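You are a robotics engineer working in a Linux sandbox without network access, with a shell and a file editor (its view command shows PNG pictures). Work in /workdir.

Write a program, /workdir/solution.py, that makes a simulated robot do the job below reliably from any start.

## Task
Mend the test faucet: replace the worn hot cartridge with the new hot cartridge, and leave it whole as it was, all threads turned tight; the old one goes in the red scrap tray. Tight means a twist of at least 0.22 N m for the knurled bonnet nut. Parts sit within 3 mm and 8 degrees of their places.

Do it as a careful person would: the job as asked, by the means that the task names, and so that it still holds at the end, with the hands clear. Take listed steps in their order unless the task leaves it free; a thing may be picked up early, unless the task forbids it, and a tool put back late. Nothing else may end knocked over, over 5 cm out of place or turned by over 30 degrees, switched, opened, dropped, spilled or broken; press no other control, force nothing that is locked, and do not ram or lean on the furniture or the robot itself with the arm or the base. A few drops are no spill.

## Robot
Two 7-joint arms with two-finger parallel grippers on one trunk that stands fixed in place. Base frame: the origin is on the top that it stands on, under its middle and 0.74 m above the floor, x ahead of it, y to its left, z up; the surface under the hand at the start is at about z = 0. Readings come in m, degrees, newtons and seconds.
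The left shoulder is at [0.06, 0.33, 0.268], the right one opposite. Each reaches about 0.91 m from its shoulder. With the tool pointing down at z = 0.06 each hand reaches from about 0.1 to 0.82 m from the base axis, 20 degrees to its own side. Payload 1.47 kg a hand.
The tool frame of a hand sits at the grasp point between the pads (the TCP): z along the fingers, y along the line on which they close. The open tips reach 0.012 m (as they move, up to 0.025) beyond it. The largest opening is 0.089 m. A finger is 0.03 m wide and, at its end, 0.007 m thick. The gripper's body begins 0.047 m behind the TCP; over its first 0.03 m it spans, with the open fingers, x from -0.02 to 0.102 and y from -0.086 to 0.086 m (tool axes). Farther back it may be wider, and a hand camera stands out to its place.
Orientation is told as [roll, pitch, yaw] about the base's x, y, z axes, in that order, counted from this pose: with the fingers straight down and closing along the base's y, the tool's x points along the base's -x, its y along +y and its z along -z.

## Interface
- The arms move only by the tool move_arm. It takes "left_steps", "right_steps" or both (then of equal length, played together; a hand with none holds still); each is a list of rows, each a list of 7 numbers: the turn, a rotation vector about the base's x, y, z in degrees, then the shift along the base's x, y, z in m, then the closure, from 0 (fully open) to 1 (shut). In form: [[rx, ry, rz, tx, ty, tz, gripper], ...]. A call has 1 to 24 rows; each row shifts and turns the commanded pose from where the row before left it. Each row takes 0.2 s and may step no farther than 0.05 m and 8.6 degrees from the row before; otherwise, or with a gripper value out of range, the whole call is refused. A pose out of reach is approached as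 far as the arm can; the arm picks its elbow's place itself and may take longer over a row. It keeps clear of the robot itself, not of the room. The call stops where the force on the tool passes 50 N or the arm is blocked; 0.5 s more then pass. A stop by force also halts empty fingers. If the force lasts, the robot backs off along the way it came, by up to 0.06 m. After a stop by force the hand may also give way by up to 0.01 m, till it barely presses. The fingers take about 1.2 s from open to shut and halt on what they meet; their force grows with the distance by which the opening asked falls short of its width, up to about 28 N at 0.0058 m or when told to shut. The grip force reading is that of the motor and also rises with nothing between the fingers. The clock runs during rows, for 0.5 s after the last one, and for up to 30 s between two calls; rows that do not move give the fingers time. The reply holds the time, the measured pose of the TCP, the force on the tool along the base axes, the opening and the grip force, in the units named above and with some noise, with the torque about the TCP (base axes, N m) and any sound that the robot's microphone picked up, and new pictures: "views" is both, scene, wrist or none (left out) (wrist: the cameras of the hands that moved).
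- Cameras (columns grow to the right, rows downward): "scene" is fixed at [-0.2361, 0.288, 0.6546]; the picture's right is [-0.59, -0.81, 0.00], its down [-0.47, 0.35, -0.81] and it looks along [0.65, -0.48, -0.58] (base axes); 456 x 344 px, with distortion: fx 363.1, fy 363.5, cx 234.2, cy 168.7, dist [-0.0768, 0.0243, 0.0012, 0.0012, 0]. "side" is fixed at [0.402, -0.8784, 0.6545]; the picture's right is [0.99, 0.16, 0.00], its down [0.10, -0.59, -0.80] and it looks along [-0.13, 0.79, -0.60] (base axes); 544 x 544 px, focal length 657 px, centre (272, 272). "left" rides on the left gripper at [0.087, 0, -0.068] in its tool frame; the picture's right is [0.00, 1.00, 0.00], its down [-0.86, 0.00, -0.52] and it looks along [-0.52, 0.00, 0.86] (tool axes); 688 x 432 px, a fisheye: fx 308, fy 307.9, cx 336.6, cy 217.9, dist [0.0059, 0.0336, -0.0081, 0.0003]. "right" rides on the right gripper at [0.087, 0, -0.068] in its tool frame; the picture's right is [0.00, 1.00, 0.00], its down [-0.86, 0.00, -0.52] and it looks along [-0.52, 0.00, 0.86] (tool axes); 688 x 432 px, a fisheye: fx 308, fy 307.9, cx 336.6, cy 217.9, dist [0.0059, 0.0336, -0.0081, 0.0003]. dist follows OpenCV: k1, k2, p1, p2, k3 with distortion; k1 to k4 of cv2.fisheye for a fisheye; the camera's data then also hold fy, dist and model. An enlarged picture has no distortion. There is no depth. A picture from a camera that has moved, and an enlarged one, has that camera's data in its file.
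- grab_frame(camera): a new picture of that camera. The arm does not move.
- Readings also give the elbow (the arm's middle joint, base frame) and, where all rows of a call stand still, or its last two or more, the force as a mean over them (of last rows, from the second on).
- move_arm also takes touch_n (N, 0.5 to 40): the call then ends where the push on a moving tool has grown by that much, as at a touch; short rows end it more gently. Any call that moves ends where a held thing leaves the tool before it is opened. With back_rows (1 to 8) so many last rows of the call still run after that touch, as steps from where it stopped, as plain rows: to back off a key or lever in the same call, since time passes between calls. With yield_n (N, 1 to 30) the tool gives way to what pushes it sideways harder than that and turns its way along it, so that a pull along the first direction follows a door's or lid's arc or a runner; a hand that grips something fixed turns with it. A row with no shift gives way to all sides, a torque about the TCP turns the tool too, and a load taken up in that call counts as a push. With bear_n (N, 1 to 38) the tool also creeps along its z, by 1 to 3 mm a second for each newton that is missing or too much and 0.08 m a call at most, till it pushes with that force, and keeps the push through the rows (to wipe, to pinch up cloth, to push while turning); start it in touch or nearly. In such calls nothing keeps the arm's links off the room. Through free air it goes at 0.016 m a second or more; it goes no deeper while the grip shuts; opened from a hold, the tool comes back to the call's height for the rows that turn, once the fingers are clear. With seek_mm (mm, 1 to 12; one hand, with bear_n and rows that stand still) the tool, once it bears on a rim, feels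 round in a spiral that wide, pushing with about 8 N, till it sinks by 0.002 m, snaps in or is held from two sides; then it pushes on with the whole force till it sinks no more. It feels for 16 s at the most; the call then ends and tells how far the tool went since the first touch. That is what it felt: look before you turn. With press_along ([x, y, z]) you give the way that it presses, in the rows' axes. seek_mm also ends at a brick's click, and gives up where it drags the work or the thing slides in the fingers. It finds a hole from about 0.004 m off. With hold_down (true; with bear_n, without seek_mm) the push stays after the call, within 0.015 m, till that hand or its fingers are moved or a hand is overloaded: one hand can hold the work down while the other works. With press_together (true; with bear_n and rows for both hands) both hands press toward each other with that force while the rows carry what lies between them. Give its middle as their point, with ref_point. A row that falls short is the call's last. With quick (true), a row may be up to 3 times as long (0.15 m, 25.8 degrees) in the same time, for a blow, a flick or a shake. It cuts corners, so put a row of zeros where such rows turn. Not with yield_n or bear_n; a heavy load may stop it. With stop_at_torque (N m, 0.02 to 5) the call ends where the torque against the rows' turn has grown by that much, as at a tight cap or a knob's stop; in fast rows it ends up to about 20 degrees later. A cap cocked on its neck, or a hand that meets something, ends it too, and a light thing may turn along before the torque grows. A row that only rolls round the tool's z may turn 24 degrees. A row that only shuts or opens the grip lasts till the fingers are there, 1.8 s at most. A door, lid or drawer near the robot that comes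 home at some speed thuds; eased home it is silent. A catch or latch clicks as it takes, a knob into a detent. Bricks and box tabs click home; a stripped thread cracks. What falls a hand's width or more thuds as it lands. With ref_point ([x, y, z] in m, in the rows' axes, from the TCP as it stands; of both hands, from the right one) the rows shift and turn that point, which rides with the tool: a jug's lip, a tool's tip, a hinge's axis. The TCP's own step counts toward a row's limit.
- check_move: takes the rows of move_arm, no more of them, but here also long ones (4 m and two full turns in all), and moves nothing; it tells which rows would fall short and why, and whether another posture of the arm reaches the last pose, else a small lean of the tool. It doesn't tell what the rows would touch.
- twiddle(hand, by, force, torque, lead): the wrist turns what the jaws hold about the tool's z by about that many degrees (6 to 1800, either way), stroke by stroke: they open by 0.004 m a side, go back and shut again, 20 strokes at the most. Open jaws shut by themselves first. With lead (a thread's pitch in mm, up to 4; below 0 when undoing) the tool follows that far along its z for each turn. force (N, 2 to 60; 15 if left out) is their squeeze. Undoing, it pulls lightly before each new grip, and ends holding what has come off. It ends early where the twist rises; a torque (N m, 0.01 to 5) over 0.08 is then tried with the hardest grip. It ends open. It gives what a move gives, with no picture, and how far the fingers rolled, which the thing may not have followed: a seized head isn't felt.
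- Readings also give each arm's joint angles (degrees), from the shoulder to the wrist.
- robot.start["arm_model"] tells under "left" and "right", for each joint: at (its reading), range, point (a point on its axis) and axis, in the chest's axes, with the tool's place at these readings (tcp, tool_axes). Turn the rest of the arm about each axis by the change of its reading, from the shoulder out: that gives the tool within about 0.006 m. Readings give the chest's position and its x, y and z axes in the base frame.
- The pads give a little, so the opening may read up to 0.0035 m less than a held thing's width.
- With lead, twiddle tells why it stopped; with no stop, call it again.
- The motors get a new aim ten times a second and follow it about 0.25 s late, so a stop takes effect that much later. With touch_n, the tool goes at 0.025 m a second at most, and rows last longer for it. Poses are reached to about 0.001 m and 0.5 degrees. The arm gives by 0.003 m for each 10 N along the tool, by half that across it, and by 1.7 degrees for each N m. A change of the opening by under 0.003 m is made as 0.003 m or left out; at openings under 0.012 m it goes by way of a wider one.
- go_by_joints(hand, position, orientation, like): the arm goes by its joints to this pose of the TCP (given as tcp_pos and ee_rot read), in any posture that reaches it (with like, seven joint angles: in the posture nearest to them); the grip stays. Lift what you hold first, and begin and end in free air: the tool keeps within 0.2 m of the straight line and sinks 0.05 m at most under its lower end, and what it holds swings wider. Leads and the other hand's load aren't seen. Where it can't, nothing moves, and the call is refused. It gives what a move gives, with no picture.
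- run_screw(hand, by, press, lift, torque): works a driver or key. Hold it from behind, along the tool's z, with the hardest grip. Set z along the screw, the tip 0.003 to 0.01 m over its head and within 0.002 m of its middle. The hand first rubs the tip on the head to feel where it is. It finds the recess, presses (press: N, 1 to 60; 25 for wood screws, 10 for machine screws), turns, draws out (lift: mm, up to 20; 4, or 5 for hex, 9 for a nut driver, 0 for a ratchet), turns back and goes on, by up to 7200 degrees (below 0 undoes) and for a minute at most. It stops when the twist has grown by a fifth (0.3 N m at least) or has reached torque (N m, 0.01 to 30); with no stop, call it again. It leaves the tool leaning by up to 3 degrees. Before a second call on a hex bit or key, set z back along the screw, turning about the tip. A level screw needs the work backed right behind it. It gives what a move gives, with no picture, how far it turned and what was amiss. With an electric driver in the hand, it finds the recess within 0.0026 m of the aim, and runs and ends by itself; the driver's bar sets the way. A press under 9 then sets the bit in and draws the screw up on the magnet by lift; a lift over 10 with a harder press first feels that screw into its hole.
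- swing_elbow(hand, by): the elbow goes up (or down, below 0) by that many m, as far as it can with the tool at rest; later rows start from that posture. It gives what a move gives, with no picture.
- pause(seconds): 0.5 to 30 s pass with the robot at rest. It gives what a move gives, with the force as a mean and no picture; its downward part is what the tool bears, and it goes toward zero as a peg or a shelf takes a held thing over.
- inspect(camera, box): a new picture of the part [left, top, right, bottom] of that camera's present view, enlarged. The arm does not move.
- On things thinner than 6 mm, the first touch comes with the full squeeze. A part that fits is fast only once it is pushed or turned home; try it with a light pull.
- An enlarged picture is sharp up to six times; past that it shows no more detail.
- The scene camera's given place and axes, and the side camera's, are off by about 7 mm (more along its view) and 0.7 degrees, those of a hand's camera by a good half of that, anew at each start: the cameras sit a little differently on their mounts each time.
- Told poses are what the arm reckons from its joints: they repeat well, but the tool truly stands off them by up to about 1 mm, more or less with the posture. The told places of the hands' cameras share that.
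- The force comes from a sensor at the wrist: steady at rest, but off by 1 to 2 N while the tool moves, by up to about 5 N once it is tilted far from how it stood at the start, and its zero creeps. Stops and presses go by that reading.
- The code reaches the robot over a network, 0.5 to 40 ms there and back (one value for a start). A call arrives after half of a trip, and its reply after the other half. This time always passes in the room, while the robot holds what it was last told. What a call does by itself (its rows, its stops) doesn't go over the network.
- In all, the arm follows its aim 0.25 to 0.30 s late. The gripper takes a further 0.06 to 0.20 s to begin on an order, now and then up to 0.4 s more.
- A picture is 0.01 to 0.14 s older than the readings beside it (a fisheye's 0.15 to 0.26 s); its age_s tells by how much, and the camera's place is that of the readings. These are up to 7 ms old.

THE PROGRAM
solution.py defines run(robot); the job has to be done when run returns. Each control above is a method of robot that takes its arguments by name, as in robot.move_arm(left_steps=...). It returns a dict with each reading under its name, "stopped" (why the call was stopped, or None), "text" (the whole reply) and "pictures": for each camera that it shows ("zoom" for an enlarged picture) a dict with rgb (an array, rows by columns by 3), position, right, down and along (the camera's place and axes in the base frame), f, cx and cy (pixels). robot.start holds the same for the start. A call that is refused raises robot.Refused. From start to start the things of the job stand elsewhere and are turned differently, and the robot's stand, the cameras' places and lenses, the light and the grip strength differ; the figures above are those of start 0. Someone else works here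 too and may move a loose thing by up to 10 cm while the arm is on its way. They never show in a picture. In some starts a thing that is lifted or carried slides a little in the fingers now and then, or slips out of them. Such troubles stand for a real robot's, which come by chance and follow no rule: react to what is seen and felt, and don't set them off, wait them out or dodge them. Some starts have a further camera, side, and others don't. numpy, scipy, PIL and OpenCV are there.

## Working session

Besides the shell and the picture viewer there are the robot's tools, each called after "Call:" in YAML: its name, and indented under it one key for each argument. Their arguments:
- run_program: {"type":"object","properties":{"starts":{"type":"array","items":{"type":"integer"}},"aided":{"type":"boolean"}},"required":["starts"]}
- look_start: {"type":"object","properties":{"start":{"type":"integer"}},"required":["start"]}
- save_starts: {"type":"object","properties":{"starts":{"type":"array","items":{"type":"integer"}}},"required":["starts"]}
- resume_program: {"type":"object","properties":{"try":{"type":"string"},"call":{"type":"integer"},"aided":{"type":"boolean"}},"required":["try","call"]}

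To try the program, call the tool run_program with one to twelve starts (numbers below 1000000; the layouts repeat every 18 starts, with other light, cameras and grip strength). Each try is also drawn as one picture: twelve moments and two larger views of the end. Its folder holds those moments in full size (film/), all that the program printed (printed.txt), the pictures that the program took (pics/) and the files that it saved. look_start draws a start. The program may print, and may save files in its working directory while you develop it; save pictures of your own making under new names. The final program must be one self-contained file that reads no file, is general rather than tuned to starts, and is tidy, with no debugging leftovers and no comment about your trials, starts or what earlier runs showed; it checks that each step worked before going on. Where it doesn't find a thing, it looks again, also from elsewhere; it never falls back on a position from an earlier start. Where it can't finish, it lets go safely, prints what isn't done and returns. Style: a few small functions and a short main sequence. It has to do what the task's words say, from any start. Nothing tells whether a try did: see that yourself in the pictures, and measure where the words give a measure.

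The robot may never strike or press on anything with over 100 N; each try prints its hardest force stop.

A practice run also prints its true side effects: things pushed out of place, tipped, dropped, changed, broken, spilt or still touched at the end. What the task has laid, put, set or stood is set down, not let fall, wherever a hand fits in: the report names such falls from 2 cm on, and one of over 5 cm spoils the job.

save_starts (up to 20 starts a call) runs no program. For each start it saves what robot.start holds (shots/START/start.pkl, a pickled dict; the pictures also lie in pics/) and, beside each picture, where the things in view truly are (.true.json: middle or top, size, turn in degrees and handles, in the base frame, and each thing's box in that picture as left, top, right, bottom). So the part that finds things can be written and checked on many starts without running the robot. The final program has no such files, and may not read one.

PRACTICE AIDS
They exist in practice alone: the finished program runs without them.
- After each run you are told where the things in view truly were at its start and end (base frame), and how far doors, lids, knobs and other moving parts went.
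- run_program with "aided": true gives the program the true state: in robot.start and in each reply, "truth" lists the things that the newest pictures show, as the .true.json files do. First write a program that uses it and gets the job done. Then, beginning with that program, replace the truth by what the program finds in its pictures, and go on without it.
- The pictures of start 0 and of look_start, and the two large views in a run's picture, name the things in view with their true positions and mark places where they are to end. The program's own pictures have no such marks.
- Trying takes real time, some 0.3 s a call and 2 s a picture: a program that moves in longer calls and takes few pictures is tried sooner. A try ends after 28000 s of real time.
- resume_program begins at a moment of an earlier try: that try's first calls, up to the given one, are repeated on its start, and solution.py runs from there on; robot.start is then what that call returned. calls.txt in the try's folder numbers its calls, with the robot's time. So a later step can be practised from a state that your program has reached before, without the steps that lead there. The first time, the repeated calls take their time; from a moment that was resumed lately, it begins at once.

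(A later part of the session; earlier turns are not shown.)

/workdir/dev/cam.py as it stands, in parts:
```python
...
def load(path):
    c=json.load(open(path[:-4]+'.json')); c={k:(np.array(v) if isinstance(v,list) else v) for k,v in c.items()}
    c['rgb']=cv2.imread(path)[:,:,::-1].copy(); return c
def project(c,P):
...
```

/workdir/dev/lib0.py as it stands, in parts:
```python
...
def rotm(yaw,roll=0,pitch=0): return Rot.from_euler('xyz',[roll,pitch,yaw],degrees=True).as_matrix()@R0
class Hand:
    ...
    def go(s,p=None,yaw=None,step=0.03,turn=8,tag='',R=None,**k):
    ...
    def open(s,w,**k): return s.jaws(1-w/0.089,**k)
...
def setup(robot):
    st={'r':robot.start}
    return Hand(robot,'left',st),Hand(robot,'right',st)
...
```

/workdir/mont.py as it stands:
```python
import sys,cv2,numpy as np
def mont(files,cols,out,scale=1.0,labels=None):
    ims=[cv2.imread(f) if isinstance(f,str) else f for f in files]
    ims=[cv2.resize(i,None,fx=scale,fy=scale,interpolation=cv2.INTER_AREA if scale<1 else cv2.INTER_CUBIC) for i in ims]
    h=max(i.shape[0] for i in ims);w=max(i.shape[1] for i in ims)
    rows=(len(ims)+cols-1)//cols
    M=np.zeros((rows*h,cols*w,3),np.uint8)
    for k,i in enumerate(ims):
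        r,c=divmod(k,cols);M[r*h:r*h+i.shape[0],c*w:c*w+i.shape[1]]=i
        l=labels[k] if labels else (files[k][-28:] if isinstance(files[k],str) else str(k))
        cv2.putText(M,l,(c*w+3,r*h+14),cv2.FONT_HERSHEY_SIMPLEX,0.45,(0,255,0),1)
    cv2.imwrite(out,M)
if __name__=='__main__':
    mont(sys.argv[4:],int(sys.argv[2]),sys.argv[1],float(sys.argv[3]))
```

View /workdir/view/a.png

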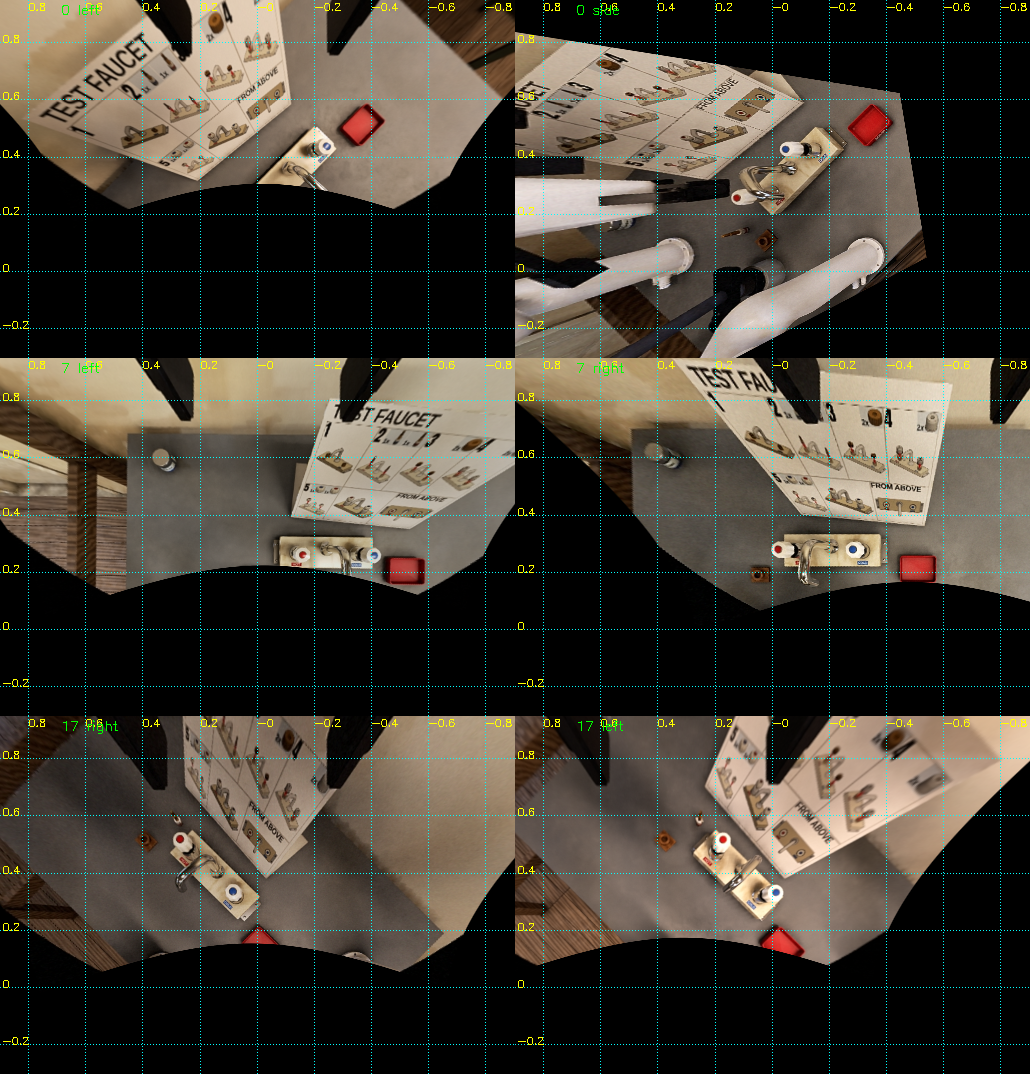

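```bash
cd /workdir; cat > dev/e8.py <<'E'
def run(robot):
    L,R=setup(robot)
    L.go([0.3,0.33,0.38],yaw=30)
    R.go([0.38,-0.42,0.25],yaw=-80)
    R.go([0.38,-0.42,0.12],yaw=-80)
    robot.inspect(camera='side',box=[130,100,530,500])
    R.open(0.03)
    R.go([0.38,-0.42,0.12],yaw=-170)
    robot.inspect(camera='side',box=[130,100,530,500])
    R.open(0.089)
    robot.inspect(camera='side',box=[130,100,530,500])
    # level look at the faucet from its cold end
    R.go([0.5,-0.42,0.2],yaw=-180)
    R.go([0.55,-0.32,0.2],yaw=-225)
    R.go([0.55,-0.32,0.12],R=rotm(-225,pitch=-45),views='wrist')
    robot.inspect(camera='right',box=[190,60,490,360])
    R.go([0.45,-0.32,0.25],yaw=-200)
    R.go([0.3,-0.1,0.25],yaw=-200,views='wrist')
    R.go([0.25,-0.1,0.25],yaw=-250,views='wrist')
E
cat dev/lib0.py dev/e8.py > solution.py
```

```text
(no output)
```

Call:
run_program:
  starts: [0]
  aided: true

```text
start 0: the program ran to its end; ended at 27 s after 16 calls; force stops 0; side effects: none; picture: runs/010_start0/film.png
truly, at the start (base frame, m): hot cartridge middle [0.15, 0.081, 0.028], turned 33.0 degrees; trim sleeve middle [0.283, -0.042, 0.048], turned -45.0 degrees; trim sleeve middle [0.424, -0.184, 0.048], turned -45.0 degrees; hot knob middle [0.283, -0.042, 0.092], turned -45.0 degrees; cold knob middle [0.424, -0.184, 0.092], turned -45.0 degrees; red scrap tray top [0.509, -0.353, 0.004], turned -45.0 degrees; leaflet middle [0.53, 0.108, 0.133], turned -51.0 degrees; red scrap tray middle [0.509, -0.353, 0.011], turned -45.0 degrees
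truly, at the end (base frame, m): hot cartridge middle [0.15, 0.081, 0.028], turned 33.0 degrees; trim sleeve middle [0.283, -0.042, 0.048], turned -45.0 degrees; cold cartridge middle [0.424, -0.184, 0.062], turned -45.0 degrees; trim sleeve middle [0.424, -0.184, 0.048], turned -45.0 degrees; hot knob middle [0.283, -0.042, 0.092], turned -45.0 degrees; cold knob middle [0.424, -0.184, 0.092], turned -45.0 degrees; red scrap tray top [0.509, -0.353, 0.004], turned -45.0 degrees; leaflet middle [0.53, 0.108, 0.133], turned -51.0 degrees; faucet grease tin middle [0.184, 0.495, 0.02], turned -45.0 degrees; red scrap tray middle [0.509, -0.353, 0.011], turned -45.0 degrees
 t=3.2 [0.3001 0.3309 0.3802] [-0.1  0.1 29.8] F [0.2 0.1 0. ] T [-0.03  0.02  0.  ] w 0.0887 gf 0.1 j [9.4, -44.8, -5.4, 128.4, -3.7, 96.3, -145.1]  []
 t=6.0 [ 0.3795 -0.4201  0.2506] [ -0.1   0.2 -80.2] F [-0.1 -0.1  0.1] T [ 0.   -0.02  0.  ] w 0.0887 gf 0.0 j [34.3, -38.4, -40.8, 138.1, -24.7, 74.5, -92.5]  []
 t=7.6 [ 0.3795 -0.4194  0.1195] [ -0.1  -0.1 -80. ] F [ 0.1  0.  -0.3] T [0.   0.02 0.  ] w 0.0887 gf 0.1 j [37.3, -27.2, -53.9, 152.3, -29.8, 48.7, -92.7]  []
jaws t=9.2 [ 0.3796 -0.4194  0.1196] [  0.   -0.2 -80. ] F [ 0.2 -0.2 -0.2] T [0.03 0.03 0.  ] w 0.0295 gf 0.0 j [37.2, -27.3, -53.9, 152.4, -29.8, 48.6, -92.6]  []
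 t=12.2 [ 0.3804 -0.4203  0.1196] [   0.    -0.1 -169.9] F [0.2 0.2 0.1] T [-0.02  0.02  0.  ] w 0.0295 gf 0.0 j [19.5, -20.2, -36.1, 153.0, -16.8, 44.9, -12.9]  []
jaws t=13.9 [ 0.3805 -0.4203  0.1196] [   0.    -0.1 -169.8] F [0.1 0.  0.1] T [0.01 0.02 0.  ] w 0.0887 gf 0.0 j [19.6, -20.2, -36.2, 153.0, -16.9, 44.9, -13.0]  []
 t=16.3 [ 0.4993 -0.4197  0.1999] [   0.1    0.1 -179.9] F [-0.1  0.1 -0.1] T [-0.03 -0.02  0.  ] w 0.0887 gf 0.1 j [24.1, -2.9, -35.2, 124.4, -2.0, 57.9, -10.0]  []
 t=18.1 [ 0.5503 -0.3194  0.2003] [  0.3  -0.1 134.6] F [-0.3  0.1 -0.2] T [-0.02 -0.03  0.  ] w 0.0887 gf 0.1 j [29.1, 6.4, -28.9, 114.8, 3.5, 59.9, 44.0]  []
 t=19.9 [ 0.5505 -0.3204  0.12  ] [ -0.4 -44.8 135.3] F [-0.4  0.9  0.4] T [-0.13 -0.08  0.  ] w 0.0887 gf 0.1 j [6.1, 43.6, -24.5, 79.5, 35.8, 102.8, 20.5]  []
 t=22.8 [ 0.45   -0.3196  0.25  ] [  0.   -0.1 160. ] F [ 0.1 -0.1  0. ] T [0.01 0.01 0.  ] w 0.0887 gf 0.0 j [26.9, -17.5, -23.0, 129.7, -7.2, 66.7, 27.7]  []
 t=25.2 [ 0.2995 -0.0996  0.2497] [  0.   0. 160.] F [ 0.1  0.3 -0.1] T [-0.05  0.01  0.01] w 0.0887 gf 0.1 j [41.2, -27.9, 2.2, 139.6, 1.1, 68.2, 62.8]  []
 t=27.2 [ 0.2499 -0.1005  0.2498] [ -0.3   0.  109.8] F [ 0.  -0.1  0. ] T [0.02 0.   0.  ] w 0.0887 gf 0.0 j [33.4, -36.9, 14.1, 144.8, 8.7, 71.1, 112.1]  []
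```

```bash
cd /workdir; ls runs/010_start0/pics/*.png | tail -7; python3 mont.py view/a.png 3 0.9 $(ls runs/010_start0/pics/*.png | tail -7 | grep -v $(ls runs/010_start0/pics/*.png | tail -4 | head -1))
```

```text
runs/010_start0/pics/005_zoom.png
runs/010_start0/pics/009_zoom.png
runs/010_start0/pics/011_zoom.png
runs/010_start0/pics/015_right.png
runs/010_start0/pics/016_zoom.png
runs/010_start0/pics/018_right.png
runs/010_start0/pics/020_right.png
```

View /workdir/view/a.png

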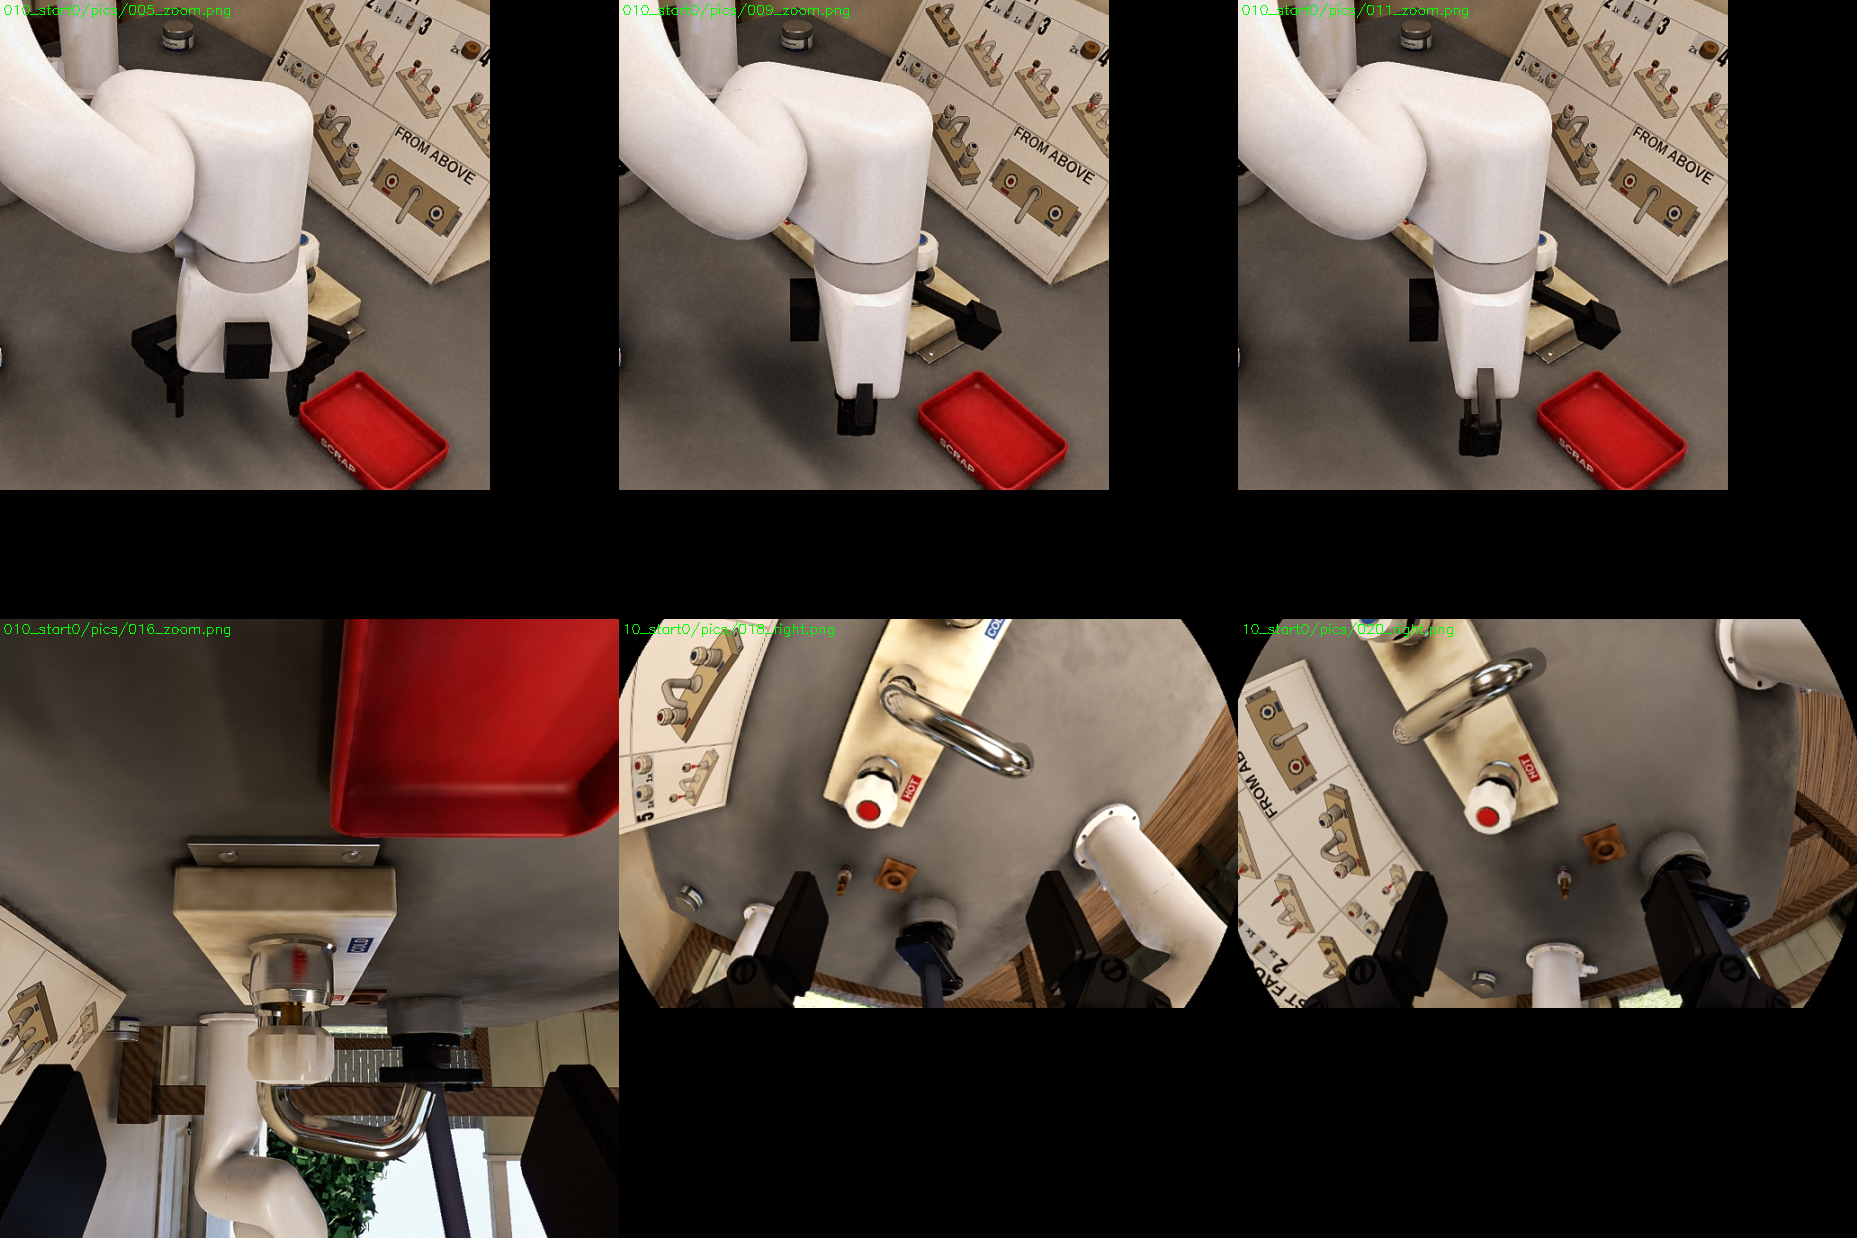

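```bash
cd /workdir; cat >> dev/cam.py <<'E'
def slab(c,o,a,b,a0,a1,b0,b1,res,step):
    "picture on the plane o + s*a + t*b ; s to the right, t up"
    S,T=np.meshgrid(np.arange(a0,a1,res),np.arange(b1,b0,-res))
    uv=project(c,np.array(o)+S[...,None]*np.array(a)+T[...,None]*np.array(b)).astype(np.float32)
    im=cv2.remap(c['rgb'],uv[...,0],uv[...,1],cv2.INTER_LINEAR)
    im=(255*(im/255.)**0.7).astype(np.uint8)
    for s in np.arange(np.ceil(a0/step)*step,a1,step):
        k=int(round((s-a0)/res)); im[::4,min(k,im.shape[1]-1)]=(0,255,255); cv2.putText(im,'%d'%round(s*1000),(k,im.shape[0]-3),0,0.35,(255,255,0))
    for t in np.arange(np.ceil(b0/step)*step,b1,step):
        k=int(round((b1-t)/res)); im[min(k,im.shape[0]-1),::4]=(0,255,255); cv2.putText(im,'%d'%round(t*1000),(1,k),0,0.35,(255,255,0))
    return im[:,:,::-1].copy()
E
python3 - <<'E'
import sys; sys.path.insert(0,'dev')
from cam import *; from mont import mont
P='runs/010_start0/pics/'
d=lambda a:np.array([np.cos(np.radians(a)),np.sin(np.radians(a)),0]); Z=[0,0,1]
ims=[slab(load(P+'005_zoom.png'),[0.3795,-0.4194,0.1195],d(10),Z,-0.14,0.14,-0.04,0.24,0.0006,0.02),
slab(load(P+'009_zoom.png'),[0.3804,-0.4203,0.1196],d(10),Z,-0.14,0.14,-0.04,0.24,0.0006,0.02),
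slab(load(P+'016_zoom.png'),[0.3535,-0.1131,0],d(45),Z,-0.16,0.12,-0.04,0.24,0.0006,0.02),
slab(load('shots/0/pics/000_side.png'),[0,0,0],d(0),Z,-0.25,0.2,-0.05,0.4,0.00097,0.05),
slab(load('shots/7/pics/000_right.png'),[0.27,-0.23,0.03],d(-90),d(0),-0.35,0.35,-0.2,0.2,0.0015,0.05),
slab(load(P+'020_right.png'),[0,0,0],d(-90),d(0),-0.2,0.25,-0.15,0.3,0.00097,0.05),]
mont(ims,3,'view/a.png',labels=['']*6)
E
```

```text
(no output)
```

View /workdir/view/a.png

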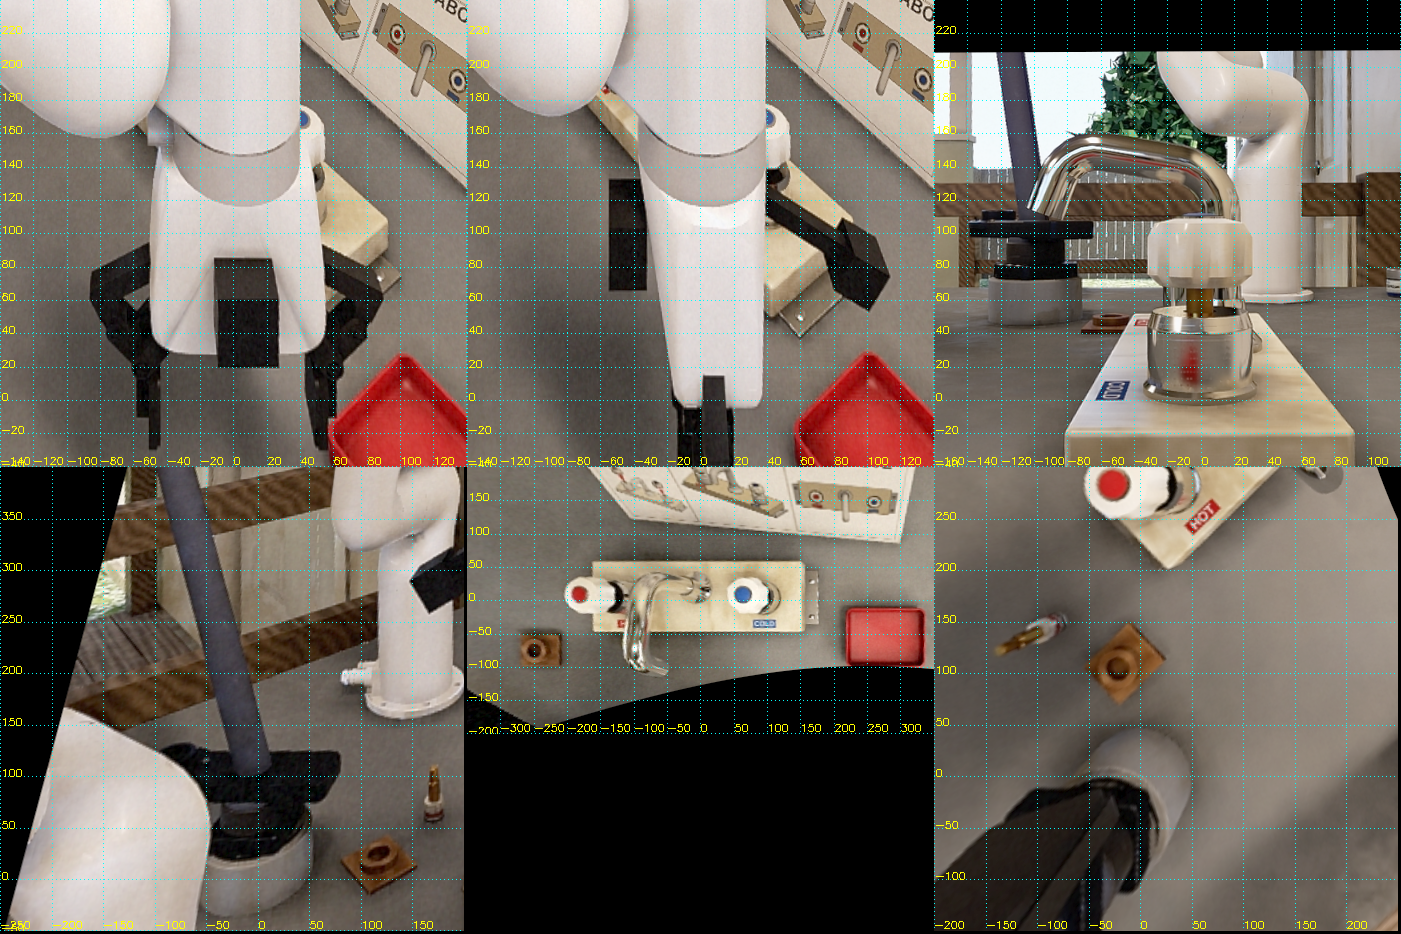

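```bash
cd /workdir; cat > dev/m1.py <<'E'
import itertools, pickle
import cv2
import numpy as np
from scipy.spatial.transform import Rotation
np.set_printoptions(precision=4,suppress=True,linewidth=160)
UP = np.array([0.0, 0.0, 1.0])
OPEN = 0.089


class Trouble(Exception):
    """A step did not work."""


def wrap(angle, period=360.0):
    return (angle + period / 2) % period - period / 2


def heading(angle):
    return np.array([np.cos(np.radians(angle)), np.sin(np.radians(angle)), 0.0])


def bearing(vector):
    return np.degrees(np.arctan2(vector[1], vector[0]))


def pose(point, yaw, tilt=0.0):
    """A hand pose: TCP, yaw, and tilt about the level line on which the jaws close."""
    return np.array([*point, yaw, tilt], float)


def raised(p, height):
    return p + np.array([0, 0, height, 0, 0])


def axes(p):
    return Rotation.from_euler("yz", np.asarray(p)[..., [4, 3]], degrees=True).as_matrix() * [-1, 1, -1]


def line(a, b, step=0.025, turn=8.0):
    """Poses from a (left out) to b."""
    d = b - a
    n = int(np.ceil(max(np.linalg.norm(d[:3]) / step, np.hypot(d[3], d[4]) / turn, 1e-6)))
    return a + d * np.linspace(1 / n, 1, n)[:, None]


def tip_reach(width):
    return np.interp(width, [0, 0.02, 0.043, 0.055, 0.07, OPEN], [0.0247, 0.0253, 0.024, 0.0222, 0.0189, 0.0126])


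def hand_balls(width):
    """The hand as balls (x, y, z, radius) in the tool frame."""
    y, z = width / 2, tip_reach(width)
    half = [(x, y + 0.004, z - 0.005, 0.005) for x in (-0.01, 0, 0.01)]
    half += [(x, y + 0.007, z - depth, 0.009) for x in (-0.007, 0.007) for depth in (0.018, 0.033)]
    half += [(0, y + 0.016, z - 0.05, 0.014), (0, y + 0.03, z - 0.072, 0.014),
             (0, 0.028, -0.073, 0.027), (0, 0.015, -0.115, 0.042)]
    rest = [(0, 0, -0.073, 0.027), (0, 0, -0.165, 0.045), (0, 0, -0.22, 0.055), (0.092, 0, -0.078, 0.026),
            (0.06, 0, -0.105, 0.016), (-0.044, 0, -0.095, 0.024), (-0.044, 0, -0.12, 0.024)]
    return np.array(half + [(a, -b, c, r) for a, b, c, r in half] + rest)


def rod_distance(points, a, b, radius):
    a, b = np.asarray(a, float), np.asarray(b, float)
    t = np.clip((points - a) @ (b - a) / ((b - a) @ (b - a) + 1e-12), 0, 1)
    return np.linalg.norm(points - a - t[..., None] * (b - a), axis=-1) - radius


def box_distance(points, middle, half):
    d = np.abs(points - middle) - half
    return np.linalg.norm(np.maximum(d, 0), axis=-1) + np.minimum(d.max(-1), 0)


class Frame:
    """An upright frame on the table."""
    def __init__(self, origin, yaw):
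        self.origin, self.yaw = np.array([origin[0], origin[1], 0.0]), yaw
        self.axes = np.array([heading(yaw), heading(yaw + 90), UP])

    def world(self, points):
        return self.origin + np.asarray(points) @ self.axes

    def local(self, points):
        return (np.asarray(points) - self.origin) @ self.axes.T


SPOUT = [(0.1, 0.012, 0.03), (0.1, 0.012, 0.11), (0.1, -0.005, 0.136), (0.1, -0.07, 0.149), (0.1, -0.096, 0.115)]
ROBOT_RODS = [((0, 0, 0), (0, 0, 0.06), 0.055), ((0.045, 0, 0.1), (-0.07, 0, 0.1), 0.035), ((-0.01, 0, 0.1), (-0.2, 0, 0.9), 0.03),
              ((0.06, 0.33, 0), (0.06, 0.33, 0.3), 0.055), ((0.06, -0.33, 0), (0.06, -0.33, 0.3), 0.055)]


class Room:
    def __init__(self):
        self.faucet = self.leaflet = None
        self.things = {}      # name -> rod (a, b, radius)

    def distance(self, points, skip=()):
        """Distance from points to the nearest thing but the table."""
        found = [rod_distance(points, *rod) for rod in ROBOT_RODS]
        found += [rod_distance(points, *rod) for name, rod in self.things.items() if name not in skip]
        if self.faucet is not None:
            p = self.faucet.local(points)
            found += [0.42 - p[..., 1], box_distance(p, (0.1, 0.003, 0), (0.163, 0.053, 0.03)),
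                      rod_distance(p, (0.2, 0, 0), (0.2, 0, 0.095), 0.027), rod_distance(p, (0.1, 0.012, 0), (0.1, 0.012, 0.035), 0.023)]
            found += [rod_distance(p, a, b, 0.013) for a, b in zip(SPOUT, SPOUT[1:])]
            if "valve" not in skip:
                found.append(rod_distance(p, (0, 0, 0), (0, 0, 0.09), 0.026))
        if self.leaflet is not None:
            u, v, z = np.moveaxis(self.leaflet.local(points), -1, 0)
            found.append(np.max([np.abs(u) - 0.21, z - 0.265, 0.5 * z - 0.866 * v, v - 0.195], 0))
        return np.min(found, 0)


class Arm:
    def __init__(self, robot, side, room):
        self.robot, self.side, self.room = robot, side, room
        model = robot.start["arm_model"][side]
        self.model = {k: np.array(v, float) for k, v in model.items()}
        self.chest = np.array(robot.start["chest position"])
        self.base = (self.chest + self.model["point"][0]) * [1, 1, 0]
        self.closure, self.load = 0.0, np.zeros((0, 4))
        self.read(robot.start)
        self.aim = self.pose

    def read(self, reply):
        self.reply = reply
        get = lambda name: np.array(reply[f"{self.side}_{name}"])
        self.joints, self.width = get("joint angles"), float(get("width"))
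        self.force, self.torque = get("wrist_force"), get("ft_torque")
        self.axes = Rotation.from_euler("xyz", get("ee_rot"), degrees=True).as_matrix() * [-1, 1, -1]
        yaw = bearing(self.axes[:, 1]) - 90
        self.pose = pose(get("tcp_pos"), yaw, np.degrees(np.arctan2(-self.axes[:, 2] @ heading(yaw), -self.axes[2, 2])))
        return reply

    def chain(self, joints):
        """Tool place and axes, and each joint's point and axis, at these joint angles."""
        m = self.model
        turns = Rotation.from_rotvec(m["axis"] * (joints - m["at"])[:, None], degrees=True).as_matrix()
        R, t, points, lines = np.eye(3), self.chest, [], []
        for point, axis, turn in zip(m["point"], m["axis"], turns):
            points.append(R @ point + t)
            lines.append(R @ axis)
            R = R @ turn
            t = points[-1] - R @ point
        return R @ m["tcp"] + t, R @ m["tool_axes"].T, np.array(points), np.array(lines)

    def follow(self, path, joints):
        """The joint angles at the end of a path, or None if the arm would near a limit or the room."""
        low, high = (self.model["range"] + np.outer([8, 8, 8, 2, 8, 8, 8], [1, -1])).T
        low, high = np.minimum(low, joints - 0.5), np.maximum(high, joints + 0.5)
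        links = []
        for p, want in zip(path, axes(path)):
            for _ in range(6):
                tcp, R, points, lines = self.chain(joints)
                miss = np.r_[p[:3] - tcp, 0.3 * Rotation.from_matrix(want @ R.T).as_rotvec()]
                if np.linalg.norm(miss) < 0.002:
                    break
                J = np.c_[np.cross(lines, tcp - points), 0.3 * lines].T
                joints = joints + np.degrees(J.T @ np.linalg.solve(J @ J.T + 1e-4 * np.eye(6), miss))
            else:
                return None
            if (joints < low).any() or (joints > high).any() or points[3, 2] < 0.33:
                return None
            links.append([points[5], 0.6 * points[5] + 0.4 * points[3]])
        links = np.array(links)
        return joints if min(self.room.distance(links).min(), links[..., 2].min()) > 0.065 else None

    def clearance(self, path, width, load=None, skip=()):
        """For each pose, the gap between the hand with its load and the things in the room."""
        balls = hand_balls(width) if load is None else np.r_[hand_balls(width), load]
        points = path[:, None, :3] + balls[:, :3] @ axes(path).transpose(0, 2, 1)
        return (np.minimum(self.room.distance(points, skip), points[..., 2] + 0.01) - balls[:, 3]).min(1)

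    def crossings(self, a, b):
        """Ways from pose a to pose b: up, across (straight or round the arm's base) and down."""
        turn = wrap(b[3] - a[3])
        ra, rb = a[:3] - self.base, b[:3] - self.base
        middle = self.base + heading(bearing(ra) + wrap(bearing(rb) - bearing(ra)) / 2) * max(np.hypot(*ra[:2]), np.hypot(*rb[:2]), 0.3)
        top = max(a[2], b[2])
        for height in [top] + [h for h in (0.12, 0.16, 0.2, 0.24, 0.3, 0.36) if h > top + 0.01]:
            for spin, round_base in itertools.product((turn, turn - np.copysign(360, turn)), (False, True)):
                first, last = pose([*a[:2], height], *a[3:]), pose([*b[:2], height], a[3] + spin, b[4])
                via = [pose([*middle[:2], height], *(first + last)[3:] / 2)] if round_base else []
                stops = [a, first, *via, last, pose(b[:3], *last[3:])]
                yield np.concatenate([line(p, q) for p, q in zip(stops, stops[1:]) if np.abs(p - q).max() > 1e-5] + [np.zeros((0, 5))]) if np.abs(a - stops[-1]).max() > 1e-5 else a[None]

    def route(self, a, b, joints, width, load=None, skip=()):
        """A clear path from a to b with the joint angles at its end, or None."""
        ends = self.clearance(np.array([a, b]), width, load, skip)
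        if ends[1] < 0.004:
            return None
        tries = 0
        for path in self.crossings(a, b):
            away = np.minimum(np.linalg.norm(path[:, :3] - a[:3], axis=1), np.linalg.norm(path[:, :3] - b[:3], axis=1))
            need = np.minimum(0.02, ends.min() - 0.002 + 0.15 * away)
            if (self.clearance(path, width, load, skip) >= need).all():
                end = self.follow(path, joints)
                tries += 1
                if end is not None:
                    return path, end
                if tries >= 10:
                    break
        return None

    def rows(self, path):
        poses = np.r_[[self.aim], path]
        R = axes(poses)
        turns = Rotation.from_matrix(R[1:] @ R[:-1].transpose(0, 2, 1)).as_rotvec(degrees=True)
        return np.c_[turns, np.diff(poses[:, :3], axis=0), np.full(len(path), self.closure)].tolist()

    def allowed(self, path):
        """Whether the robot itself finds the path within reach and clear of its own body."""
        keep = np.unique(np.linspace(0, len(path) - 1, 24).round().astype(int))
        reply = self.robot.check_move(**{self.side + "_steps": self.rows(path[keep])})
        if "short" in reply["text"]: print('   check:', reply['text'][:200])
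        return "short" not in reply["text"]

    def play(self, path, **options):
        """Runs along the poses; tells why it stopped early, if it did."""
        for start in range(0, len(path), 24):
            part = path[start:start + 24]
            reply = self.read(self.robot.move_arm(**{self.side + "_steps": self.rows(part)}, **options))
            log(self)
            if reply["stopped"] or "out of reach" in reply["text"]:
                self.aim = self.pose
                return reply["stopped"] or "out of reach"
            self.aim = part[-1]
        return None

    def move(self, goal, step=0.02, turn=8.0, **options):
        goal = pose(goal[:3], self.aim[3] + wrap(goal[3] - self.aim[3]), goal[4])
        return self.play(line(self.aim, goal, step, turn), **options)

    def settle(self):
        """Takes out what the joints' friction leaves between the pose and its aim."""
        goal = self.aim
        for _ in range(3):
            miss = Rotation.from_matrix(axes(goal) @ self.axes.T).as_rotvec(degrees=True)
            shift = goal[:3] - self.pose[:3]
            miss = miss * (np.linalg.norm(miss) > 0.6)
            if np.linalg.norm(shift) < 0.00035 and not miss.any():
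                break
            self.read(self.robot.move_arm(**{self.side + "_steps": [[*miss, *shift, self.closure]]}))
            log(self, 'settle')

    def jaws(self, width):
        self.closure = 1 - width / OPEN
        self.read(self.robot.move_arm(**{self.side + "_steps": [[0] * 6 + [self.closure]] * 2}))
        log(self, 'jaws')

    def plan(self, goals, width, load=None, skip=()):
        """The first of the goals (each a list of poses: go to the first, then straight on) that the arm can run."""
        for goal in goals:
            tail = np.concatenate([goal[:1]] + [line(p, q) for p, q in zip(goal, goal[1:])])
            if self.clearance(tail, width, load, skip).min() < 0.004:
                continue
            found = self.route(self.aim, goal[0], self.joints, width, load, skip if len(goal) == 1 else ())
            if found is None:
                continue
            tail[:, 3] += found[0][-1, 3] - tail[0, 3]
            if self.follow(tail, found[1]) is not None and self.allowed(np.r_[found[0], tail]):
                return found[0], goal
        return None, None
E
cat > dev/p1.py <<'E'
def log(arm, tag=''):
    r=arm.reply
    extra=[l[:120] for l in r['text'].split('\n') if not l.startswith(('left_','right_','chest','clock','truth','left joints','right joints'))]
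    print(f"  {arm.side[0]} {tag} t={r['clock']:.1f}",arm.pose.round(4).tolist(),'F',arm.force.tolist(),'T',arm.torque.tolist(),'w',arm.width,'j',arm.joints.round().astype(int).tolist(),'e%.2f'%r[arm.side+'_elbow'][2],extra)

PARTS={'knob':dict(t='hot knob',grip=0.026,w=0.0455,seat=0.077,h=0.031,r=0.023),
 'sleeve':dict(t='trim sleeve',grip=0.033,w=0.043,seat=0.030,h=0.035,r=0.023),
 'nut':dict(t='knurled bonnet nut',grip=0.027,w=0.0375,seat=0.042,h=0.017,r=0.019),
 'old':dict(t='worn hot cartridge',grip=0.05,w=0.012,seat=0.034,h=0.056,r=0.012),
 'new':dict(t='hot cartridge',grip=0.05,w=0.012,seat=0.034,h=0.056,r=0.012)}
KNOWN={}
def truth(arm,name,room,tag=''):
    r=arm.robot.grab_frame(camera=arm.side)
    ts=[t for t in r['truth'] if t['name']==PARTS[name]['t'] and np.linalg.norm(np.array(t['centre'][:2])-room.faucet.world([0.2,0,0])[:2])>0.005]
    for t in ts:
        c=np.array(t['centre'])
        print('TRUTH',tag,name,t['centre'],t['yaw'],t['tilt'],'in hand',(arm.axes.T@(c-arm.pose[:3])*1000).round(1),'dyaw',round(wrap(t['yaw']-arm.pose[3]),1))
        KNOWN[name]=t
    if not ts: print('TRUTH',tag,name,'unseen')
    return KNOWN.get(name)
def load_of(name):
    p=PARTS[name]
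    return np.array([[0,0,p['grip']-p['r']*0.8,p['r']]])
def travel(arm,goals,width,load=None,skip=()):
    path,goal=arm.plan(goals,width,load,skip)
    if path is None: raise Trouble('no route')
    why=arm.play(path)
    if why: raise Trouble(why)
    return goal
def yaws(best,step=15): return [best+d for d in sorted(range(-180,180,step),key=abs)]
def grip(arm,name):
    arm.jaws(0)
    if abs(arm.width-PARTS[name]['w'])>0.004: raise Trouble('bad grip')
def chk(why):
    if why: raise Trouble(why)
def spots(arm,room):
    out=[]
    for u in np.arange(-0.3,0.4,0.02):
        for v in np.arange(-0.3,0.05,0.02):
            p=room.faucet.world([u,v,0.03])
            if room.distance(p[None])[0]>0.06 and 0.26<np.linalg.norm(p-arm.base)<0.65: out.append(p*[1,1,0])
    return sorted(out,key=lambda p:np.linalg.norm(p-room.faucet.origin))
def park(arm,name,room,places=None,z=0):
    p=PARTS[name]
    gs=([pose(s+UP*(z+p['grip']+0.04),y),pose(s+UP*(z+p['grip']+0.005),y)] for s in (places or spots(arm,room)[:30]) for y in yaws(arm.aim[3],30))
    g=travel(arm,gs,p['w']+0.02,load_of(name),('tray',))
    truth(arm,name,room,'carried')
    chk(arm.move(g[1]))
    why=arm.move(raised(g[1],-0.012),0.002,touch_n=3)
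    arm.jaws(p['w']+0.02); arm.move(raised(arm.aim,0.06))
    truth(arm,name,room,'parked')
    room.things[name]=(g[1][:3]*[1,1,0],g[1][:3]*[1,1,0]+UP*(p['h']-0.015),p['r']+0.002)
def take_off(arm,name,room,ys):
    p=PARTS[name]; H=room.faucet.origin
    arm.jaws(p['w']+0.016)
    g=travel(arm,([pose(H+UP*0.155,y),pose(H+UP*(p['seat']+p['grip']),y)] for y in ys),p['w']+0.016,skip=('valve',))
    arm.move(raised(g[1],0.01)); arm.settle(); chk(arm.move(g[1],touch_n=5))
    grip(arm,name)
    if name=='nut':
        for k in range(14):
            chk(arm.move(arm.aim+[0,0,0.0005,120,0],turn=12))
            if k>=7:
                chk(arm.move(raised(arm.aim,0.003),0.0015))
                if arm.force[2]>-2.5: break
                arm.move(raised(arm.aim,-0.003))
            arm.jaws(0.048); chk(arm.move(raised(g[1],0.0005*(k+1)),turn=20)); arm.settle(); grip(arm,name)
    chk(arm.move(raised(arm.aim,0.008),0.002))
    truth(arm,name,room,'loosened')
    chk(arm.move(pose(H+UP*(0.125+p['grip']),*arm.aim[3:]),0.01))
    truth(arm,name,room,'lifted')
def pick(arm,name,room,ys=None,tilts=(0,)):
    p=PARTS[name]
    arm.jaws(p['w']+0.02)
    for k in range(4):
        t=KNOWN[name]; c=np.array([*t['centre'][:2],0])
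        if t['tilt']>10: raise Trouble('tumbled')
        room.things.pop(name,None)
        yy=ys(t) if ys else yaws(arm.aim[3],30)
        g=travel(arm,([pose(c+UP*(p['grip']+0.07),y,tl),pose(c+UP*p['grip'],y,tl)] for tl in tilts for y in yy),p['w']+0.02)
        t=truth(arm,name,room,'above')
        if np.linalg.norm(t['centre'][:2]-c[:2])>0.002: continue
        arm.move(raised(g[1],0.02)); arm.settle(); chk(arm.move(g[1],touch_n=5))
        t=truth(arm,name,room,'down')
        if np.linalg.norm(t['centre'][:2]-c[:2])>0.003: arm.move(g[0]); continue
        grip(arm,name); chk(arm.move(raised(g[1],0.04),0.01)); return truth(arm,name,room,'picked')
    raise Trouble('pick')
def put_on(arm,name,room,ys):
    p=PARTS[name]; H=room.faucet.origin
    g=travel(arm,([pose(H+UP*(0.125+p['grip']),y),pose(H+UP*(p['seat']+p['grip']+0.005),y)] for y in ys),p['w']+0.016,None,skip=('valve',)) if 0 else None
    g=travel(arm,([pose(H+UP*(0.125+p['grip']),y)] for y in ys),p['w'],load_of(name))
    truth(arm,name,room,'carried')
    arm.move(pose(H+UP*((0.056 if name=='new' else 0.094)+p['grip']),*arm.aim[3:])); arm.settle()
    seat=pose(H+UP*(p['seat']+p['grip']),*arm.aim[3:])
    arm.move(raised(seat,-0.003),0.003,touch_n=4)
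    print('GAP',name,arm.pose[2]-seat[2]); truth(arm,name,room,'touched')
    if name=='knob':
        for i in range(12):
            arm.move(raised(arm.aim,-0.001))
            if arm.force[2]>25: break
        truth(arm,name,room,'pushed')
        arm.move(pose([*arm.aim[:2],arm.pose[2]],*arm.aim[3:]))
    if name=='nut':
        y0=arm.aim[3]
        for k in range(14):
            why=arm.move(arm.aim+[0,0,-0.0005,-120,0],turn=8,stop_at_torque=0.12)
            truth(arm,name,room,'stroke')
            if why: break
            arm.jaws(0.048); chk(arm.move(pose(seat[:3]+UP*max(0,0.004-0.0005*k),y0),turn=20)); arm.settle(); grip(arm,name)
        for i in range(12):
            if abs(arm.torque[2])>0.36: break
            arm.move(arm.aim+[0,0,0,-2,0])
        truth(arm,name,room,'tight')
    arm.jaws(p['w']+0.016); arm.move(pose(H+UP*0.16,*arm.aim[3:])); truth(arm,name,room,'fitted')
def rest(arm,room):
    s=1 if arm.side=='left' else -1
    gs=[[pose(arm.base+heading(s*b)*r+UP*0.38,s*b+y)] for b,r in ((80,0.45),(0,0.26)) for y in (180,90,-90)]
    gs=[g for g in gs if room.faucet.local(g[0][:3])[1]<0.33]
    travel(arm,gs,arm.width)
def run(robot):
    room=Room(); arms=[Arm(robot,s,room) for s in ('left','right')]
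    T={t['name']:t for t in robot.start['truth'] if 'centre' in t}
    room.faucet=Frame(T['hot knob']['centre'],T['hot knob']['yaw']); fy=room.faucet.yaw
    lf=T['leaflet']; room.leaflet=Frame(np.array(lf['centre'])-0.0965*heading(lf['yaw']+90),lf['yaw'])
    KNOWN['new']=T['hot cartridge']; c=np.array(T['hot cartridge']['centre'])*[1,1,0]
    room.things['new']=(c,c+UP*0.045,0.014)
    tray=room.faucet.world([0.38,-0.06,0]); room.things['tray']=(tray-0.02*heading(fy),tray+0.02*heading(fy),0.04)
    h=room.faucet.world([-0.17,-0.08,-0.02]); room.things['holder']=(h,h,0.04)
    main,other=sorted(arms,key=lambda a:np.linalg.norm(a.base-room.faucet.world([0.1,0,0])))
    try:
        rest(other,room)
        lo=[fy-45,fy-30,fy-60,fy-75]
        take_off(main,'knob',room,[fy]); park(main,'knob',room)
        take_off(main,'sleeve',room,[fy]); park(main,'sleeve',room)
        lo=[y for y in lo if abs(wrap(y+60-bearing(room.faucet.origin-main.base)))>75][0]
        take_off(main,'nut',room,[lo]); park(main,'nut',room)
        take_off(main,'old',room,[fy])
        for t in robot.grab_frame(camera=main.side)['truth']:
            if t['name']=='red scrap tray' and 'top' in t: tray=np.array(t['top'])*[1,1,0]; print('TRAY',tray)
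        park(main,'old',room,[tray],0.004)
        lug=lambda t:[t['yaw'],t['yaw']+180]
        try: pick(main,'new',room,lug)
        except Trouble as e:
            if 'route' not in str(e): raise
            print('RELAY')
            try: pick(main,'new',room); park(main,'new',room)
            except Trouble as e:
                if 'route' not in str(e): raise
                print('RELAY other')
                rest(main,room); pick(other,'new',room,None,(0,20,-20,35,-35))
                tl=other.aim[4]; p=PARTS['new']
                g=travel(other,([pose(s+UP*0.09,y,tl),pose(s+UP*0.055,y,tl)] for s in spots(main,room)[:20] for y in yaws(other.aim[3],30)),0.03)
                other.move(g[1]); other.move(raised(g[1],-0.012),0.002,touch_n=3); other.jaws(0.04); other.move(raised(other.aim,0.06)); truth(other,'new',room,'relayed'); rest(other,room)
            pick(main,'new',room,lug)
        put_on(main,'new',room,[fy])
        pick(main,'nut',room); put_on(main,'nut',room,[lo+120])
        pick(main,'sleeve',room); put_on(main,'sleeve',room,[fy])
        pick(main,'knob',room,lambda t:[t['yaw']+d for d in (0,45,-45,90,-90,180)]); put_on(main,'knob',room,[fy])
        print('DONE')
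    except Trouble as e:
        import traceback; print('FAILED',e,traceback.format_exc()[-700:])
        for a in arms: robot.grab_frame(camera=a.side)
        robot.pause(seconds=2); robot.grab_frame(camera='scene')
E
cat dev/m1.py dev/p1.py > solution.py
```

```text
(no output)
```

Call:
run_program:
  starts: [0]
  aided: true

```text
start 0: the program ran to its end; ended at 156 s after 118 calls; force stops 0; side effects: none; picture: runs/011_start0/film.png
truly, at the start (base frame, m): hot cartridge middle [0.15, 0.081, 0.028], turned 33.0 degrees; trim sleeve middle [0.283, -0.042, 0.048], turned -45.0 degrees; trim sleeve middle [0.424, -0.184, 0.048], turned -45.0 degrees; hot knob middle [0.283, -0.042, 0.092], turned -45.0 degrees; cold knob middle [0.424, -0.184, 0.092], turned -45.0 degrees; red scrap tray top [0.509, -0.353, 0.004], turned -45.0 degrees; leaflet middle [0.53, 0.108, 0.133], turned -51.0 degrees; red scrap tray middle [0.509, -0.353, 0.011], turned -45.0 degrees
truly, at the end (base frame, m): hot cartridge middle [0.15, 0.081, 0.028], turned 33.0 degrees; trim sleeve middle [0.325, -0.255, 0.018], turned -15.0 degrees; cold cartridge middle [0.424, -0.184, 0.062], turned -45.0 degrees; trim sleeve middle [0.424, -0.184, 0.048], turned -45.0 degrees; knurled bonnet nut middle [0.143, 0.157, 0.009], turned -44.0 degrees; hot knob middle [0.156, -0.084, 0.016], turned -75.0 degrees; cold knob middle [0.424, -0.184, 0.092], turned -45.0 degrees; worn hot cartridge middle [0.283, -0.042, 0.062], turned -45.0 degrees; red scrap tray top [0.509, -0.353, 0.004], turned -45.0 degrees; faucet grease tin middle [0.184, 0.495, 0.02], turned -45.0 degrees; leaflet middle [0.53, 0.108, 0.133], turned -51.0 degrees
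5, 0.02, 0.0] w 0.0387 j [38, -4, 14, 150, 2, 34, -160] e0.56 []
  r  t=139.4 [0.2825, -0.042, 0.0751, 30.2993, 0.4] F [-1.7, -2.4, -0.8] T [-0.04, 0.01, 0.0] w 0.0387 j [38, -4, 14, 150, 2, 34, -160] e0.56 []
  r  t=141.0 [0.2834, -0.041, 0.0836, 30.1993, 0.2] F [0.1, 0.1, -0.8] T [-0.02, 0.02, 0.0] w 0.0387 j [38, -5, 14, 149, 2, 36, -160] e0.56 []
TRUTH loosened nut [0.284, -0.041, 0.066] -44.0 0 in hand [-0.6 -0.4 17.6] dyaw -74.2
  r  t=143.0 [0.2829, -0.0415, 0.1512, 30.1997, 0.2] F [-0.3, -0.1, -0.8] T [0.01, -0.04, 0.0] w 0.0387 j [39, -14, 14, 145, 5, 49, -162] e0.56 []
TRUTH lifted nut [0.283, -0.041, 0.133] -44.0 0 in hand [-0.4  0.4 18.2] dyaw -74.2
  r  t=146.7 [0.1419, 0.1565, 0.0662, 30.2993, 0.2] F [0.0, 0.1, -0.8] T [-0.01, 0.01, 0.01] w 0.0387 j [54, 20, 27, 122, -14, 40, -120] e0.53 []
TRUTH carried nut [0.143, 0.157, 0.048] -44.0 0 in hand [-1.3 -0.2 18.2] dyaw -74.3
  r  t=147.8 [0.1417, 0.1568, 0.0308, 30.2997, 0.2] F [-0.2, 0.1, -0.4] T [-0.02, -0.03, 0.0] w 0.0387 j [55, 25, 25, 123, -18, 36, -117] e0.51 []
  r  t=149.3 [0.1421, 0.1567, 0.0267, 30.1993, 0.2] F [0.0, -0.1, 0.1] T [0.01, 0.01, 0.0] w 0.0387 j [55, 26, 25, 123, -18, 35, -117] e0.51 ['stopped in row 5 (right hand): the force on the tool changed by as much as was asked; the commanded pose now lies on the']
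  r jaws t=150.7 [0.1421, 0.1567, 0.0267, 30.1993, 0.2] F [0.0, 0.0, 0.0] T [-0.01, 0.0, 0.01] w 0.0573 j [55, 26, 25, 123, -18, 35, -117] e0.51 []
  r  t=151.9 [0.1427, 0.1562, 0.0865, 30.1997, 0.1] F [-0.3, -0.2, 0.0] T [0.02, -0.05, -0.01] w 0.0573 j [52, 18, 30, 122, -13, 43, -121] e0.53 []
TRUTH parked nut [0.143, 0.157, 0.009] -44.0 0 in hand [-0.8  0.3 77.5] dyaw -74.2
  r jaws t=153.5 [0.1416, 0.1566, 0.0865, 30.1993, 0.2] F [-0.2, 0.1, 0.0] T [-0.03, -0.03, 0.01] w 0.0285 j [52, 18, 30, 122, -13, 43, -121] e0.53 []
   check: right hand would fall short: row 5 (row 5: the arm would meet the other arm; short by 0.01 m and 0.0 degrees; another posture of the arm reaches the last pose)
FAILED no route Traceback (most recent call last):
  File "solution.py", line 398, in run
    take_off(main,'old',room,[fy])
    ~~~~~~~~^^^^^^^^^^^^^^^^^^^^^^
  File "solution.py", line 318, in take_off
    g=travel(arm,([pose(H+UP*0.155,y),pose(H+UP*(p['seat']+p['grip']),y)] for y in ys),p['w']+0.016,skip=('valve',))
  File "solution.py", line 288, in travel
    if path is None: raise Trouble('no route')
                     ^^^^^^^^^^^^^^^^^^^^^^^^^
<run_path>.Trouble: no route
```

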